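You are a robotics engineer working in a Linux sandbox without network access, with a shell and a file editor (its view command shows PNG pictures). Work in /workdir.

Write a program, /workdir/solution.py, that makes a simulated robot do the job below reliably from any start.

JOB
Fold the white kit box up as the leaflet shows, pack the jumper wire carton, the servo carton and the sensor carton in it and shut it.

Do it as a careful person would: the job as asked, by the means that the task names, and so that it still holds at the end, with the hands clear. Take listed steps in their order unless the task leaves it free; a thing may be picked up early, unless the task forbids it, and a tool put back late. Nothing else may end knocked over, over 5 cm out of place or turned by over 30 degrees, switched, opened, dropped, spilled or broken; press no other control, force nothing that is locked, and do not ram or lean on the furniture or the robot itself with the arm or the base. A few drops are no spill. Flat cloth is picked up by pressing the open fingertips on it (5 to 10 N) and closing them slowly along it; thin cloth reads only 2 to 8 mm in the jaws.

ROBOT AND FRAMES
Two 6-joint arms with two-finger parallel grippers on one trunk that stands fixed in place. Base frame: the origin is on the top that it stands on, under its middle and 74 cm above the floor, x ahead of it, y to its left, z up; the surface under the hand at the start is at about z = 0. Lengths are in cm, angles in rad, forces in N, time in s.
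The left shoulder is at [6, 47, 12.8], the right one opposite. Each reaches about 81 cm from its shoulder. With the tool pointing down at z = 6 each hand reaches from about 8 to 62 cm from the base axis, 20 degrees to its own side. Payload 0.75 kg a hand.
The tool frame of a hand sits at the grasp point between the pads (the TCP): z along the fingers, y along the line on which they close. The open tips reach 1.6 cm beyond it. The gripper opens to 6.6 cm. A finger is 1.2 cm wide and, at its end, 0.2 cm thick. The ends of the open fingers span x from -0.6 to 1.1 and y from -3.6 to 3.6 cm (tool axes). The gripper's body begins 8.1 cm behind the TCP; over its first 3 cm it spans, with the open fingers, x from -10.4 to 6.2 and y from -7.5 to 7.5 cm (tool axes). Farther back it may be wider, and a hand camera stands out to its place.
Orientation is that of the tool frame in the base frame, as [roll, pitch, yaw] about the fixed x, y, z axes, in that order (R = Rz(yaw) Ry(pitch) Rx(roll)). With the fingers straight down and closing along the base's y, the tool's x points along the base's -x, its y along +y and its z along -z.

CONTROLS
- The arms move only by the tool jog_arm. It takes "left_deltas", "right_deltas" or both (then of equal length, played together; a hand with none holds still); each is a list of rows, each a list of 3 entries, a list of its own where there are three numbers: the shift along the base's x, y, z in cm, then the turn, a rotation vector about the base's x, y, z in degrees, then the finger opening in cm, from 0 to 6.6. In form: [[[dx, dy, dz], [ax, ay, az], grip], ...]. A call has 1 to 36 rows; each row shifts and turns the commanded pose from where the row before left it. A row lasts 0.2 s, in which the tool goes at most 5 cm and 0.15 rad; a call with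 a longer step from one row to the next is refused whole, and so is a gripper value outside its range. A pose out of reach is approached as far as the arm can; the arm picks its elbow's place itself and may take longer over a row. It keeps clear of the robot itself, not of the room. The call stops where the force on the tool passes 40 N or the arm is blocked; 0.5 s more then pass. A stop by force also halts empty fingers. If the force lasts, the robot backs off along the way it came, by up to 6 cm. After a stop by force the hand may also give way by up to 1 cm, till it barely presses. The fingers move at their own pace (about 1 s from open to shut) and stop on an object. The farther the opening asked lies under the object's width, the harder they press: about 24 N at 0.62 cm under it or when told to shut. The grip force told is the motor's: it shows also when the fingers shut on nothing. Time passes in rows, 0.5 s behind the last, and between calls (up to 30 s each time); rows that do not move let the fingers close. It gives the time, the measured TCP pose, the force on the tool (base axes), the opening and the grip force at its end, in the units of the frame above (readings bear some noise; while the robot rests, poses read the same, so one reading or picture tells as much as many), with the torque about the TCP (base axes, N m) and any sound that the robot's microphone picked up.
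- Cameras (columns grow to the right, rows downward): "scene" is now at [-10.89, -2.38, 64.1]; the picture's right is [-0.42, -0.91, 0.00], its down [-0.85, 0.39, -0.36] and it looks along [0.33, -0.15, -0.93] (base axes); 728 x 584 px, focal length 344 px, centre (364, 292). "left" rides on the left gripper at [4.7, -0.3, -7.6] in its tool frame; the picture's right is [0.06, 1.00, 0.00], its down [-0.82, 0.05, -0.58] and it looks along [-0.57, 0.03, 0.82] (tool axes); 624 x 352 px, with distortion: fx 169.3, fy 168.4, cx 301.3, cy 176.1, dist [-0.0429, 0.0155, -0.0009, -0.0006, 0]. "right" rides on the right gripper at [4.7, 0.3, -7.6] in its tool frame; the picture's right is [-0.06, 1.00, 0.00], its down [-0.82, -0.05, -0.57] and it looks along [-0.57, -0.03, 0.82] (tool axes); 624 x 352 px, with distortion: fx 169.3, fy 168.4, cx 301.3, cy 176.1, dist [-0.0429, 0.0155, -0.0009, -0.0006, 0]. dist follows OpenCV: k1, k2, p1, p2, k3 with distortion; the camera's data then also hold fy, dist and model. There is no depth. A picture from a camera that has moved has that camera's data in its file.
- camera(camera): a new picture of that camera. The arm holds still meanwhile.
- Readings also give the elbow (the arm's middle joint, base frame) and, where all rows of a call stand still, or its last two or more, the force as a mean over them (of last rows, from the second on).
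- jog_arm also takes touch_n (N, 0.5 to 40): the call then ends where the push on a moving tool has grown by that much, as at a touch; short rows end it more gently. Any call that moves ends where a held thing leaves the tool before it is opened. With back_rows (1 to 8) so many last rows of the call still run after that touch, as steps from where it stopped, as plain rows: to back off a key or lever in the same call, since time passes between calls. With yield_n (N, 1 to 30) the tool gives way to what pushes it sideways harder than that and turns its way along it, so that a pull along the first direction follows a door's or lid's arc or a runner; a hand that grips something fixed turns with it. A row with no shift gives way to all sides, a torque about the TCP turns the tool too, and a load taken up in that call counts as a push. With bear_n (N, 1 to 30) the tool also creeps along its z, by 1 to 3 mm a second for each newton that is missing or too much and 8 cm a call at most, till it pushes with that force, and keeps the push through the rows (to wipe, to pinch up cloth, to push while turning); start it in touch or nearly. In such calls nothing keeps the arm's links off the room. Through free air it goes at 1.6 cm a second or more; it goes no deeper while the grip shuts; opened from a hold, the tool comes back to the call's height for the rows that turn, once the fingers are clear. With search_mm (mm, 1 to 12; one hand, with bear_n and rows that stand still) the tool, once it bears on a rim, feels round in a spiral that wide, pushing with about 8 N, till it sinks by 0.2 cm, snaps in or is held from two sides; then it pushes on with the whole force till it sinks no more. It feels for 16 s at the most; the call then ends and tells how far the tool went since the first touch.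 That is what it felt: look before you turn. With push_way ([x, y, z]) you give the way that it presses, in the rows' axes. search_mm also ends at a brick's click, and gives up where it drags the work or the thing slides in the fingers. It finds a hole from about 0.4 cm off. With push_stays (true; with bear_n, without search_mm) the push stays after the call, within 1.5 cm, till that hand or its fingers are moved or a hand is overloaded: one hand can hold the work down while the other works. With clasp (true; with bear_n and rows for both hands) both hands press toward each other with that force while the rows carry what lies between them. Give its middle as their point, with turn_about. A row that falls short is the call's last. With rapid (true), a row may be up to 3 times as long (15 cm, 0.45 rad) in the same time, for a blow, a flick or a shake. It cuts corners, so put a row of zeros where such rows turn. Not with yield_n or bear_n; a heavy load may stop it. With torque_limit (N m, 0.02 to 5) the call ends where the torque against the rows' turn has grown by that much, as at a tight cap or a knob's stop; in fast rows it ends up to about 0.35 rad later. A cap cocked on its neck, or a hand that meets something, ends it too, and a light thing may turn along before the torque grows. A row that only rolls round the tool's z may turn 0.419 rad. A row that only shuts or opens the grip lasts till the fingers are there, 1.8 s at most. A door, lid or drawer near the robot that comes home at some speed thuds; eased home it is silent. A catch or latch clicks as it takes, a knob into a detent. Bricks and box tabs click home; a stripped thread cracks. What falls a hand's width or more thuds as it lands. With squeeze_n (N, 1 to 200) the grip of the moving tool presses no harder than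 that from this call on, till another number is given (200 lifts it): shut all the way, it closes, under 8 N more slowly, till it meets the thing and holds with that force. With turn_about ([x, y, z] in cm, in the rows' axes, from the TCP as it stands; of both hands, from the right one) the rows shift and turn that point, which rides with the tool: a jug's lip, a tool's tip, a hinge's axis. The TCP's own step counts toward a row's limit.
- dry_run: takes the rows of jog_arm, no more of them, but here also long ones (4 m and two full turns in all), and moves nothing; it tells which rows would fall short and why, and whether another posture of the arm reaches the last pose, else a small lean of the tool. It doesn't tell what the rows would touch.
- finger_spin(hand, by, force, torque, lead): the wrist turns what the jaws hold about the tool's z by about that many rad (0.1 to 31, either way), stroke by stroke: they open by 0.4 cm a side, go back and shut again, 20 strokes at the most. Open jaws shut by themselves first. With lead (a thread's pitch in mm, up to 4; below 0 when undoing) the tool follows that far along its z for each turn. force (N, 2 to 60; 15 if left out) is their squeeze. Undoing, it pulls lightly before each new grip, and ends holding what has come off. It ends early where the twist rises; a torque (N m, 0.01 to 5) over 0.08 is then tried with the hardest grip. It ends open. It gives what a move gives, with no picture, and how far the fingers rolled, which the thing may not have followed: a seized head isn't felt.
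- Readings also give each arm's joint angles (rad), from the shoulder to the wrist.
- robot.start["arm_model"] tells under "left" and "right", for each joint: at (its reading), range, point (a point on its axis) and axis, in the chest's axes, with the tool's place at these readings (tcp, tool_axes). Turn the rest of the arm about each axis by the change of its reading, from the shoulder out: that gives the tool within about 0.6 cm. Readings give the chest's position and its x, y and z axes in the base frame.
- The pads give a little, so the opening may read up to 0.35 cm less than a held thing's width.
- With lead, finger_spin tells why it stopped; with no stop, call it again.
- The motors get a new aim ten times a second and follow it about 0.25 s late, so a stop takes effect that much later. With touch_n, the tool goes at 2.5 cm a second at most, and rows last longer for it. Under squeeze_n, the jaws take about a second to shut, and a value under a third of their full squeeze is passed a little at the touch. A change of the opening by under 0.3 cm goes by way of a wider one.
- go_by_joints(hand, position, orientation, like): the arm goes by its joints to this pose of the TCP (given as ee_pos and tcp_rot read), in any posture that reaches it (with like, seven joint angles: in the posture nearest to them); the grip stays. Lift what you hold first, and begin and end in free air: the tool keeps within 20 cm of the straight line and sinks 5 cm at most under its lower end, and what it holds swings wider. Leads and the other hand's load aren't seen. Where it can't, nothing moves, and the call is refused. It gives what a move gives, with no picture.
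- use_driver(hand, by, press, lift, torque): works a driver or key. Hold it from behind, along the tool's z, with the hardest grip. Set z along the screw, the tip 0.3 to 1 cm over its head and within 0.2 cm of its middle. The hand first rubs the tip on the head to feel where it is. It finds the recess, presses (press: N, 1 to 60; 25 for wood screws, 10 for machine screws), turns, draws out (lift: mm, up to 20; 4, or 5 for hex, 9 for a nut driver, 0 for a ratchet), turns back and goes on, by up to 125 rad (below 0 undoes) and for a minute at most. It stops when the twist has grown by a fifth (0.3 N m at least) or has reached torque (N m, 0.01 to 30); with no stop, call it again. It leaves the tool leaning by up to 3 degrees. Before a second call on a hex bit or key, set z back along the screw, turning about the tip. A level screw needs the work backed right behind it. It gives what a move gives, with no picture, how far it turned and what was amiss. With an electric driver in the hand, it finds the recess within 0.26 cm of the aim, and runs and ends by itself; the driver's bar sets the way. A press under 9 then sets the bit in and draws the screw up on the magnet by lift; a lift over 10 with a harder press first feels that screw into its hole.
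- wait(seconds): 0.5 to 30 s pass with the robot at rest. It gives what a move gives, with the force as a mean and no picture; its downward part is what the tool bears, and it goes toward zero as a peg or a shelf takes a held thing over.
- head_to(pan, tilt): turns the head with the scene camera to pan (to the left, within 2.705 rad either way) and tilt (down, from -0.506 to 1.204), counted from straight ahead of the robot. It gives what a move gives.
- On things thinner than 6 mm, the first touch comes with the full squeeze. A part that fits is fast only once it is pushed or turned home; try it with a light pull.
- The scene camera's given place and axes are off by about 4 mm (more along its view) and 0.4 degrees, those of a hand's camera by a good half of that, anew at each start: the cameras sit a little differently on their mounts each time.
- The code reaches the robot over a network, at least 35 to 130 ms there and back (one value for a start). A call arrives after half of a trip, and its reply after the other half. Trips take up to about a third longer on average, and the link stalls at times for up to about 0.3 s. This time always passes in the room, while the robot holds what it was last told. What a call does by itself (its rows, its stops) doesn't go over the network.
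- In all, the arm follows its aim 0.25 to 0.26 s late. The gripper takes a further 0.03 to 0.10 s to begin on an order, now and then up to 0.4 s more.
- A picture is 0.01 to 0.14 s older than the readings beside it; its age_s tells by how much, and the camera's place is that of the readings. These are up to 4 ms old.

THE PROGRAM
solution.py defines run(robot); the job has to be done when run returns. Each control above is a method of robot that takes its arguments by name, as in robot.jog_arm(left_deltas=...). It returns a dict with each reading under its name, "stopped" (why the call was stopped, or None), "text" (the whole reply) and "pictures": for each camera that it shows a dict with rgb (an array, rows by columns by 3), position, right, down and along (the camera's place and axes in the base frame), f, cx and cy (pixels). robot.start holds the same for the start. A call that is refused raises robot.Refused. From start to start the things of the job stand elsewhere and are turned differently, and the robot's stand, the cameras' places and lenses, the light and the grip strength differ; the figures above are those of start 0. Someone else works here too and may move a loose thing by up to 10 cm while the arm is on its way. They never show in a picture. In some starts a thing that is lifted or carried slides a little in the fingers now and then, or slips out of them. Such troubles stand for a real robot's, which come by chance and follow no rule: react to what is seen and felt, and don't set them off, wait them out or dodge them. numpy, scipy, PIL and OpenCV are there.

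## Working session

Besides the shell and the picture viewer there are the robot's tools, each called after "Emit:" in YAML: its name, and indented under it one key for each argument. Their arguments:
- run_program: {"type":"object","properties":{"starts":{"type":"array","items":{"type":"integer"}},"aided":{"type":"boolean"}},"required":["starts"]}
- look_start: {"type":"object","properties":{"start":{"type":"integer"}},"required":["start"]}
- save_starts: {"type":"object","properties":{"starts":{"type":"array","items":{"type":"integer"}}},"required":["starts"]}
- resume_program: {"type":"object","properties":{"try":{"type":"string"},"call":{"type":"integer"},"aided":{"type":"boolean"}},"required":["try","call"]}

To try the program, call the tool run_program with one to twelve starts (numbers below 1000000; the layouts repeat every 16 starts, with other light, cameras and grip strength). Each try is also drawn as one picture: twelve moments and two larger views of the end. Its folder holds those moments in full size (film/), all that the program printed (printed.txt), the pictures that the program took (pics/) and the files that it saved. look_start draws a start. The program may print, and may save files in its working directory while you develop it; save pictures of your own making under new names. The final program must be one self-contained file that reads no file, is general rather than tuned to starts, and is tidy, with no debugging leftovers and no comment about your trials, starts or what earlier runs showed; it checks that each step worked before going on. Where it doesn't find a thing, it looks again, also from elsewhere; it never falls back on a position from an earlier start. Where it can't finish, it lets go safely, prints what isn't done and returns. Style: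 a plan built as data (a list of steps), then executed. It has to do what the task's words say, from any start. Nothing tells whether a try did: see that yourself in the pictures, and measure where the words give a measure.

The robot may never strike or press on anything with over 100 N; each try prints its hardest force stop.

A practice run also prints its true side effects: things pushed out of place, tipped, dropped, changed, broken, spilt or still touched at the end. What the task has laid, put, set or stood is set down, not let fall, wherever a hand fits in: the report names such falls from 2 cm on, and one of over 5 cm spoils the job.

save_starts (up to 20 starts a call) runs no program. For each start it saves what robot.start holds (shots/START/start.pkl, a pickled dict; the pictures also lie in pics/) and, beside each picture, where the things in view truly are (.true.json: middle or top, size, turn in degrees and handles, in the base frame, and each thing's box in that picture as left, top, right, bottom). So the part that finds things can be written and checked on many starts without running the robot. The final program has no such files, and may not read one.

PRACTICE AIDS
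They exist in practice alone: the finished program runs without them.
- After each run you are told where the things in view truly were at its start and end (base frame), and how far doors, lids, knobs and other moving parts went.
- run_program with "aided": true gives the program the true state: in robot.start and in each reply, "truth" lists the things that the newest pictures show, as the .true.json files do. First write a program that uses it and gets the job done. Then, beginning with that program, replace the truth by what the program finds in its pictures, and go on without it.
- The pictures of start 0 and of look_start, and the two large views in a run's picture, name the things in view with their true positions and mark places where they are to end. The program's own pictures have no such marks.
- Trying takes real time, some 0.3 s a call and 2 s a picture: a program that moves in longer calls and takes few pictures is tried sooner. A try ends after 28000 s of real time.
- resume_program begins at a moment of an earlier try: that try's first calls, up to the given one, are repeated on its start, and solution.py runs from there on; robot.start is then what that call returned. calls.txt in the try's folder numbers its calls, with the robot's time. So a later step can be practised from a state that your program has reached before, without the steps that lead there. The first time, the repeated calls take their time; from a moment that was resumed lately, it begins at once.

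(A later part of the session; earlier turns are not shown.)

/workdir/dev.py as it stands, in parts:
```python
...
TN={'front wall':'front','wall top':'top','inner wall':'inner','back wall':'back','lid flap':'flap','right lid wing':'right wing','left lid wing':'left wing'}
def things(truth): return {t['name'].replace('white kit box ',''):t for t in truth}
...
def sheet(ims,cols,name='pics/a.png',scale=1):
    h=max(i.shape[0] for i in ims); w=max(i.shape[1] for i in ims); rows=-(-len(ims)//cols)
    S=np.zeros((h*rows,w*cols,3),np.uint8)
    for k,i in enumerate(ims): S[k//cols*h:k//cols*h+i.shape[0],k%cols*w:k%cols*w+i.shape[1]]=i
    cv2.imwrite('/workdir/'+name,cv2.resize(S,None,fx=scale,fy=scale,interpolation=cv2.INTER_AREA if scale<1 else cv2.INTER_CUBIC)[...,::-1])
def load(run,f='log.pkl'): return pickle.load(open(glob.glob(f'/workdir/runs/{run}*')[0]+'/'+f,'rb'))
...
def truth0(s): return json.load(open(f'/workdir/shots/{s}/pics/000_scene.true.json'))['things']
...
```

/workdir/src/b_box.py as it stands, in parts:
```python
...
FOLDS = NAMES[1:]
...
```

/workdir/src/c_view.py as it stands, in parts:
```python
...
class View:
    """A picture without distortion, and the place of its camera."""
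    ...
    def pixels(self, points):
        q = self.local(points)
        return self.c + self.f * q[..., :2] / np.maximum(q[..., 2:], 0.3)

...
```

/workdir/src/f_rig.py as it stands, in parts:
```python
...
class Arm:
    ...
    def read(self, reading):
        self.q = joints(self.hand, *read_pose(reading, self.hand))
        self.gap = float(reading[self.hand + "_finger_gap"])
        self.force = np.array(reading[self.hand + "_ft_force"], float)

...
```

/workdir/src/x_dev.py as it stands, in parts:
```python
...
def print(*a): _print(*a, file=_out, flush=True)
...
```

```bash
cd /workdir
cp -r src bak/src_1750
cat > /tmp/t4.py <<'E'
exec(open('/workdir/dev.py').read())
ims=[]
import collections
sz=collections.defaultdict(set)
for k in range(16):
    T=things(truth0(k)); run='041_start%d'%k if k<8 else '042_start%d'%k
    v=View(pickle.load(open(f'/workdir/runs/{run}/log.pkl','rb'))[-1]['pic'])
    for n,t in T.items():
        if 'size' in t and n not in TN and n not in FOLDS: sz[n].add(tuple(t['size']))
    row=[]
    for n in ('jumper wire carton','servo carton','sensor carton'):
        if n not in T: row.append(np.zeros((70,70,3),np.uint8)); continue
        c=v.pixels(np.array(T[n]['centre'],float)).astype(int); P=np.pad(v.rgb,((50,50),(50,50),(0,0)))
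        row.append(P[c[1]+15:c[1]+85,c[0]+15:c[0]+85])
    print(k,[(tuple(np.round(T[n]['centre'][:2]).astype(int).tolist()),round(T[n]['yaw'])) for n in ('jumper wire carton','servo carton','sensor carton') if n in T])
    ims.append(np.hstack(row))
sheet(ims,4,scale=1.7)
for n,s in sz.items(): print(n,s)
E
python3 /tmp/t4.py
```

```text
0 [((12, -18), -110), ((0, -18), -83), ((8, -31), -67)]
1 [((14, 23), -7), ((21, 3), -105), ((13, 11), 10)]
2 [((16, -28), -87), ((24, -41), 143), ((4, -18), -93)]
3 [((12, -14), 128), ((2, -12), 18), ((26, 2), -97)]
4 [((14, 16), -82), ((23, 10), -98), ((1, 11), 93)]
5 [((10, 24), -130), ((24, 13), 72), ((0, 15), 107)]
6 [((0, -17), -109), ((25, -27), 128), ((34, -17), 23)]
7 [((18, -15), -75), ((28, -18), 138), ((1, -12), 171)]
8 [((16, -24), 105), ((4, -20), -101), ((28, -23), 96)]
9 [((5, -14), -39), ((10, -24), 174), ((32, -8), -96)]
10 [((2, 15), -109), ((17, 7), 154), ((31, 11), 46)]
11 [((17, 19), 63), ((33, 22), -151), ((0, 14), 147)]
12 [((20, 22), 170), ((30, 12), 106), ((0, 15), 62)]
13 [((11, -16), -61), ((1, -18), -139), ((32, -16), 161)]
14 [((8, 25), -42), ((19, 15), 166), ((1, 11), -106)]
15 [((17, -19), 63), ((4, -13), -65), ((18, 0), -113)]
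white kit box {(18.3, 17.3, 0.3)}
jumper wire carton {(9.6, 4.2, 1.8)}
inside {(15.6, 13.6)}
servo carton {(5.8, 4.0, 2.0)}
sensor carton {(6.2, 4.4, 2.0)}
box leaflet {(42.0, 19.3, 26.5)}
tape dispenser {(15.0, 5.8, 7.2)}
label printer {(13.0, 17.0, 13.0)}
```

View /workdir/pics/a.png

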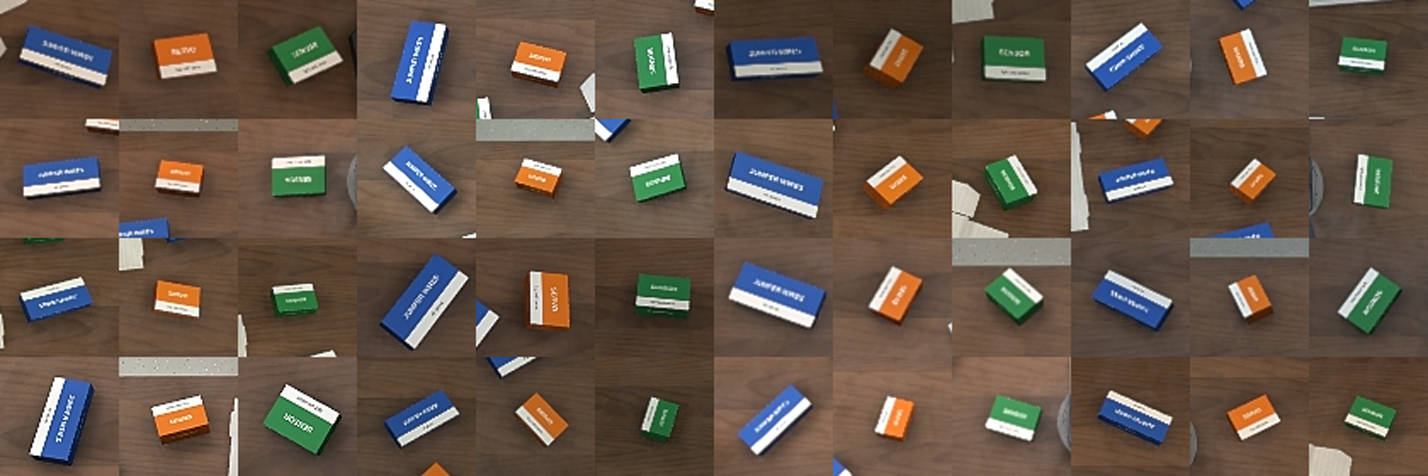

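```bash
cd /workdir; wc -l src/*.py exp/e1[5-8]*; cat mk last
```

```text
  113 src/a_geom.py
  101 src/b_box.py
  116 src/c_view.py
  149 src/d_belief.py
   83 src/e_room.py
  195 src/f_rig.py
   49 src/g_site.py
   89 src/h_hands.py
  181 src/i_fold.py
   93 src/x_dev.py
   14 exp/e15.py
   10 exp/e16.py
    3 exp/e17.py
   17 exp/e18.py
 1213 total
#!/bin/bash
cd /workdir; cat src/[a-w]_*.py src/x_dev.py exp/$1.py > solution.py; python3 -m py_compile solution.py
#!/bin/bash
n=$(ls /workdir/runs | tail -1 | cut -c1-3)
for d in /workdir/runs/${n}_*; do echo "== $d"; cp $d/state.pkl /workdir/state.pkl 2>/dev/null; cut -c1-230 $d/out.txt; done
```

```bash
cd /workdir; cat src/a_geom.py src/b_box.py src/c_view.py
```

```text
"""Folds the kit box, packs the three cartons in it and shuts it.

Lengths are in cm, angles in degrees (joint angles in rad), forces in N.
"""
import itertools
import math
import re
from collections import namedtuple

import cv2
import numpy as np
from scipy.spatial.transform import Rotation

# ---------------------------------------------------------------- geometry

X, Y, Z = np.eye(3)
DEG = math.pi / 180
Pose = namedtuple("Pose", "p R grip")


class Trouble(Exception):
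    """A step can't be done."""


def vec(*parts):
    return np.array(parts, float)


def norm(v):
    return float(np.linalg.norm(v))


def unit(v):
    return np.asarray(v, float) / norm(v)


def rotmat(v):
    return cv2.Rodrigues(np.asarray(v, float))[0]


def rotvec(R):
    return Rotation.from_matrix(R).as_rotvec()


def turn(axis, degrees):
    return rotmat(unit(axis) * degrees * DEG)


def frame(z, y):
    """The axes with this z whose y lies nearest to the given one."""
    z = unit(z)
    y = unit(y - z * np.dot(y, z))
    return np.column_stack([np.cross(y, z), y, z])


def twist(axis, point):
    """How space moves for each degree of a turn about the axis through the point."""
    return np.r_[np.cross(point, axis), axis] * DEG


def twists(R, point):
    """The twists of shifts along three axes and of turns about them."""
    return np.array([np.r_[a, 0, 0, 0] for a in R.T] + [twist(a, point) for a in R.T])


# ---------------------------------------------------------------- the arms' links

HANDS = ("left", "right")
SIDE = {"left": -1, "right": 1}
UPPER, FORE, HAND, CRANK = 30.6, 30.0, 20.0, 0.197
LOWEST = vec(-3.0, -1.78, 0.15, -3.0, 0.12, -3.0)
HIGHEST = vec(3.0, 1.19, 3.05, 3.0, 2.15, 3.0)
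Chain = namedtuple("Chain", "p R axes points")


def shoulder(hand):
    return vec(6, -47 * SIDE[hand], 12.8)


def chain(hand, q):
    """The tool's place and the joints' axes at these joint angles."""
    s, base = SIDE[hand], shoulder(hand)
    swing = rotmat(s * q[0] * Z)
    elbow = base + UPPER * swing @ rotmat((q[1] + CRANK) * Y) @ Z
    fore = swing @ rotmat((q[1] + q[2]) * Y)
    wrist = elbow + FORE * fore @ Z
    rolled = fore @ rotmat(s * q[3] * Z)
    R = rolled @ rotmat(q[4] * Y) @ rotmat(s * q[5] * Z)
    axes = np.array([s * Z, swing @ Y, swing @ Y, s * fore @ Z, rolled @ Y, s * R @ Z])
    return Chain(wrist + HAND * R @ Z, R, axes, np.array([base, base, elbow, wrist, wrist, wrist]))


def joints(hand, p, R):
    """The joint angles for a pose of the tool, with the arm stretched if it is out of reach."""
    s, w = SIDE[hand], p - HAND * R @ Z - shoulder(hand)
    swing = math.atan2(w[1], w[0])
    bend = math.acos(np.clip((w @ w - UPPER ** 2 - FORE ** 2) / (2 * UPPER * FORE), -1, 1))
    lean = math.atan2(norm(w[:2]), w[2]) - math.atan2(FORE * math.sin(bend), UPPER + FORE * math.cos(bend))
    M = (rotmat(swing * Z) @ rotmat((lean + bend) * Y)).T @ R
    return vec(s * swing, lean - CRANK, bend + CRANK, s * math.atan2(M[1, 2], M[0, 2]),
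               math.acos(np.clip(M[2, 2], -1, 1)), s * math.atan2(M[2, 1], -M[2, 0]))


def spare(hand, pose):
    """By how much the joints stay within their ranges at this pose (rad)."""
    q = joints(hand, pose.p, pose.R)
    return min((q - LOWEST).min(), (HIGHEST - q).min(), q[2] - CRANK - 0.2)


def levers(links, point):
    """How far the point goes for each rad of each joint, a column for each."""
    return np.cross(links.axes, point - links.points).T


# ---------------------------------------------------------------- the box

HALF = 0.15  # half the card's thickness
Panel = namedtuple("Panel", "parent at axis outline")


def mirrored(outline):
    return [(-x, y) for x, y in outline[::-1]]


def die_cut():
    """The flat blank, x to the right and y toward the lid. Each panel hangs on its parent by a crease."""
    def across(parent, y, way, half):
        return Panel(parent, vec(0, y, 0), way * X, half + mirrored(half))

    cut = {
        "floor": across(None, 0, 1, [(9.15, -8.65), (9.15, 8.65)]),
        "front": across("floor", -8.65, -1, [(9.15, -13.76), (9.15, -8.65)]),
        "top": across("front", -13.76, -1, [(8.85, -14.45), (8.85, -13.76)]),
        "inner": across("top", -14.45, -1, [(3.35, -19.25), (3.35, -19.5), (6.7, -19.5), (6.7, -19.25),
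                                            (8.55, -19.25), (8.85, -14.45)]),
        "back": across("floor", 8.65, 1, [(9.15, 8.65), (9.15, 13.74)]),
        "lid": across("back", 13.74, 1, [(8.7, 13.74), (8.7, 30.04)]),
        "flap": across("lid", 30.04, 1, [(8.2, 30.04), (7.0, 34.26)]),
    }
    for s, flip in ((1, list), (-1, mirrored)):
        side = named("side", s)
        cut[side] = Panel("floor", 9.15 * s * X, -s * Y,
                          flip([(9.15, -8.31), (14.26, -8.31), (14.26, 8.31), (9.15, 8.31)]))
        cut[named("front ear", s)] = Panel(side, -8.31 * Y, -X, flip(
            [(9.4, -14.2), (13.1, -14.2), (14.05, -12.5), (14.05, -8.31), (9.4, -8.31)]))
        cut[named("back ear", s)] = Panel(side, 8.31 * Y, X, flip(
            [(9.4, 8.31), (14.05, 8.31), (14.05, 12.3), (13.1, 14.05), (9.4, 14.05)]))
        cut[named("wing", s)] = Panel("lid", 8.7 * s * X, -s * Y, flip(
            [(8.7, 14.4), (9.9, 15.0), (10.9, 15.9), (11.85, 17.3), (12.75, 19.1), (12.75, 27.8), (8.7, 29.4)]))
    return cut


def named(part, s):
    return ("right " if s > 0 else "left ") + part


def lineage(name):
    return [name] + lineage(PANELS[name].parent) if name else []


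def rim_points(step=0.4):
    """Points along the panels' edges: panel's number, place and outward direction."""
    rows = []
    for i, panel in enumerate(PANELS.values()):
        corners = np.array([(x, y, 0) for x, y in panel.outline])
        for a, b in zip(corners, np.roll(corners, -1, 0)):
            n = int(norm(b - a) / step)
            rows += [(i, a + (b - a) * (k + 0.5) / n, np.cross(unit(b - a), Z)) for k in range(n * (n > 1))]
    return [np.array(column) for column in zip(*rows)]


PANELS = die_cut()
NAMES = list(PANELS)
FOLDS = NAMES[1:]
CARRIES = np.array([[fold in lineage(name) for fold in FOLDS] for name in NAMES])
RIM_PANEL, RIM_AT, RIM_OUT = rim_points()


class Box:
    """The box at a place on the table, with its creases at given angles."""

    def __init__(self, x, y, yaw, folds=None):
        self.centre, self.yaw, self.R = vec(x, y, 0), yaw, turn(Z, yaw)
        self.folds = {**dict.fromkeys(FOLDS, 0.0), **(folds or {})}
        self.frames = {"floor": (self.R, vec(x, y, HALF))}
        for name in FOLDS:
            panel = PANELS[name]
            R, t = self.frames[panel.parent]
            bent = turn(panel.axis, self.folds[name])
            self.frames[name] = (R @ bent, t + R @ (panel.at - bent @ panel.at))

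    def folded(self, folds):
        return Box(*self.centre[:2], self.yaw, {**self.folds, **folds})

    def at(self, point):
        """A point given in the box's axes, from the table under the floor's middle."""
        return self.centre + np.asarray(point, float) @ self.R.T

    def own(self, point):
        return (point - self.centre) @ self.R

    def on(self, name, point):
        """Where a point of the flat blank's panel is now."""
        R, t = self.frames[name]
        return np.asarray(point, float) @ R.T + t

    def corners(self, name, z=0.0):
        return self.on(name, [(x, y, z) for x, y in PANELS[name].outline])

    def twists(self):
        """The twists of its x, y and yaw, then of its creases."""
        hinges = [twist(self.frames[n][0] @ PANELS[n].axis, self.on(n, PANELS[n].at)) for n in FOLDS]
        return np.vstack([twists(np.eye(3), self.centre)[[0, 1, 5]], hinges])


# ---------------------------------------------------------------- pictures

def camera_axes(picture):
    return Rotation.from_matrix(np.column_stack([picture[k] for k in ("right", "down", "along")])).as_matrix()


class View:
    """A picture without distortion, and the place of its camera."""

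    def __init__(self, picture):
        self.rgb, self.f = picture["rgb"], float(picture["f"])
        self.c = vec(picture["cx"] - 0.5, picture["cy"] - 0.5)
        self.size = vec(*self.rgb.shape[1::-1])
        if "dist" in picture:
            lenses = [np.array([[self.f, 0, self.c[0]], [0, fy, self.c[1]], [0, 0, 1]])
                      for fy in (picture["fy"], self.f)]
            maps = cv2.initUndistortRectifyMap(lenses[0], np.array(picture["dist"], float), None, lenses[1],
                                               self.rgb.shape[1::-1], cv2.CV_32FC1)
            self.rgb = cv2.remap(self.rgb, *maps, cv2.INTER_LINEAR, borderMode=cv2.BORDER_REPLICATE)
        self.smooth = cv2.GaussianBlur(self.rgb.astype(np.float32), (0, 0), 0.7)
        self.p, self.R = self.told = np.array(picture["position"], float), camera_axes(picture)

    def local(self, points):
        return (points - self.p) @ self.R

    def pixels(self, points):
        q = self.local(points)
        return self.c + self.f * q[..., :2] / np.maximum(q[..., 2:], 0.3)

    def shows(self, points, margin=3):
        uv = self.pixels(points)
        return (self.local(points)[..., 2] > 2) & (uv > margin).all(-1) & (uv < self.size - 1 - margin).all(-1)

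    def rays(self, uv):
        return np.concatenate([(uv - self.c) / self.f, np.ones(uv.shape[:-1] + (1,))], -1) @ self.R.T

    def ground(self, uv, z=0.0):
        """The points at height z that these pixels show."""
        rays = self.rays(uv)
        return self.p + rays * (z - self.p[2]) / np.minimum(rays[..., 2:], -0.05)

    def slopes(self, points, ways):
        """By how many pixels along the given ways the points move for each cm in space."""
        q = self.local(points)
        return np.c_[ways, -(ways * q[:, :2]).sum(1) / q[:, 2]] * self.f / q[:, 2:] @ self.R.T

    def colours(self, uv):
        uv = uv.astype(np.float32)
        return cv2.remap(self.smooth, uv[..., 0], uv[..., 1], cv2.INTER_LINEAR, borderMode=cv2.BORDER_REPLICATE)


def behind(box, eye, points, before=None):
    """Which points the box hides from the eye; with before, any panel nearer than so far along the ray counts."""
    hidden = np.zeros(len(points), bool)
    for name, (R, t) in box.frames.items():
        start, ways = (eye - t) @ R, (points - eye) @ R
        corners = np.array(PANELS[name].outline)
        edges = np.roll(corners, -1, 0) - corners
        for z in (-HALF, 0, HALF):
            along = (z - start[2]) / np.where(np.abs(ways[:, 2]) < 1e-6, 1e-6, ways[:, 2])
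            hit = start[:2] + along[:, None] * ways[:, :2]
            rel = hit[:, None] - corners
            crossing = (rel[..., 1] < 0) != (rel[..., 1] < edges[:, 1])
            left = (rel[..., 0] * edges[:, 1] - rel[..., 1] * edges[:, 0]) * np.sign(edges[:, 1]) < 0
            hidden |= ((crossing & left).sum(1) % 2 == 1) & (along > 0) & (along < (before or 1))
    return hidden


def silhouette(view, box):
    """The box's edges that stand against the room: panel's number, place on the blank, pixel and outward way."""
    R, t = (np.array(part)[RIM_PANEL] for part in zip(*box.frames.values()))
    eye = np.einsum("nji,nj->ni", R, view.p - t) - RIM_AT
    own = RIM_AT - np.outer(HALF * np.sign(eye[:, 2] * (eye * RIM_OUT).sum(1)), Z)
    point, onward, inward = (np.einsum("nij,nj->ni", R, q) + t
                             for q in (own, own + 0.05 * np.cross(Z, RIM_OUT), RIM_AT - 0.1 * RIM_OUT))
    uv = view.pixels(point)
    out = (view.pixels(onward) - uv)[:, ::-1] * (1, -1)
    out *= np.sign(((uv - view.pixels(inward)) * out).sum(1, keepdims=True))
    out /= np.linalg.norm(out, axis=1, keepdims=True) + 1e-9
    keep = np.flatnonzero(view.shows(point))
    keep = keep[~behind(box, view.p, view.p + view.rays(uv[keep] + 1.5 * out[keep]), before=1e3)]
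    return RIM_PANEL[keep], own[keep], uv[keep], out[keep]


def find_edges(view, uv, out, reach, fits):
    """How far along its way each pixel's edge lies, and whether there is one. fits(inside, outside) rates colours."""
    steps = np.arange(-reach - 3, reach + 3.1, 0.5)
    line = view.colours(uv[:, None] + steps[None, :, None] * out[:, None])
    slope = np.abs(line[:, 5:-7, 2] - line[:, 7:-5, 2])
    score = slope * fits(line[:, :-12], line[:, 10:-2])
    k = np.argmax(np.minimum(score, 25) * (1 - 0.5 * np.abs(steps[6:-6]) / reach) + 0.2 * score, 1)
    n, last = np.arange(len(k)), slope.shape[1] - 2
    k = np.clip(k, 1, last)
    for _ in range(2):
        k = np.clip(k + np.sign(slope[n, k + 1] - slope[n, k - 1]).astype(int)
                    * (np.maximum(slope[n, k + 1], slope[n, k - 1]) > slope[n, k]), 1, last)
    a, b, c = slope[n, k - 1], slope[n, k], slope[n, k + 1]
    return steps[6:-6][k] + 0.25 * np.clip((a - c) / np.minimum(a - 2 * b + c, -1e-3), -1, 1), score.max(1) > 6


def is_card(rgb):
    return (rgb[..., 2] > 0.68 * rgb[..., 0]) & (rgb[..., 2] > 45)


def is_table(rgb):
    return (rgb[..., 0] > 1.15 * rgb[..., 2] + 2) & (rgb[..., 0] > 28)


def card_on_table(inside, outside):
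    return is_card(inside) & is_table(outside) & (inside[..., 2] > 1.35 * outside[..., 2])


def finger_on_card(inside, outside):
    return is_card(outside) & (outside[..., 2] > 1.7 * inside[..., 2]) & (inside[..., 0] < 1.25 * inside[..., 2] + 3)
```

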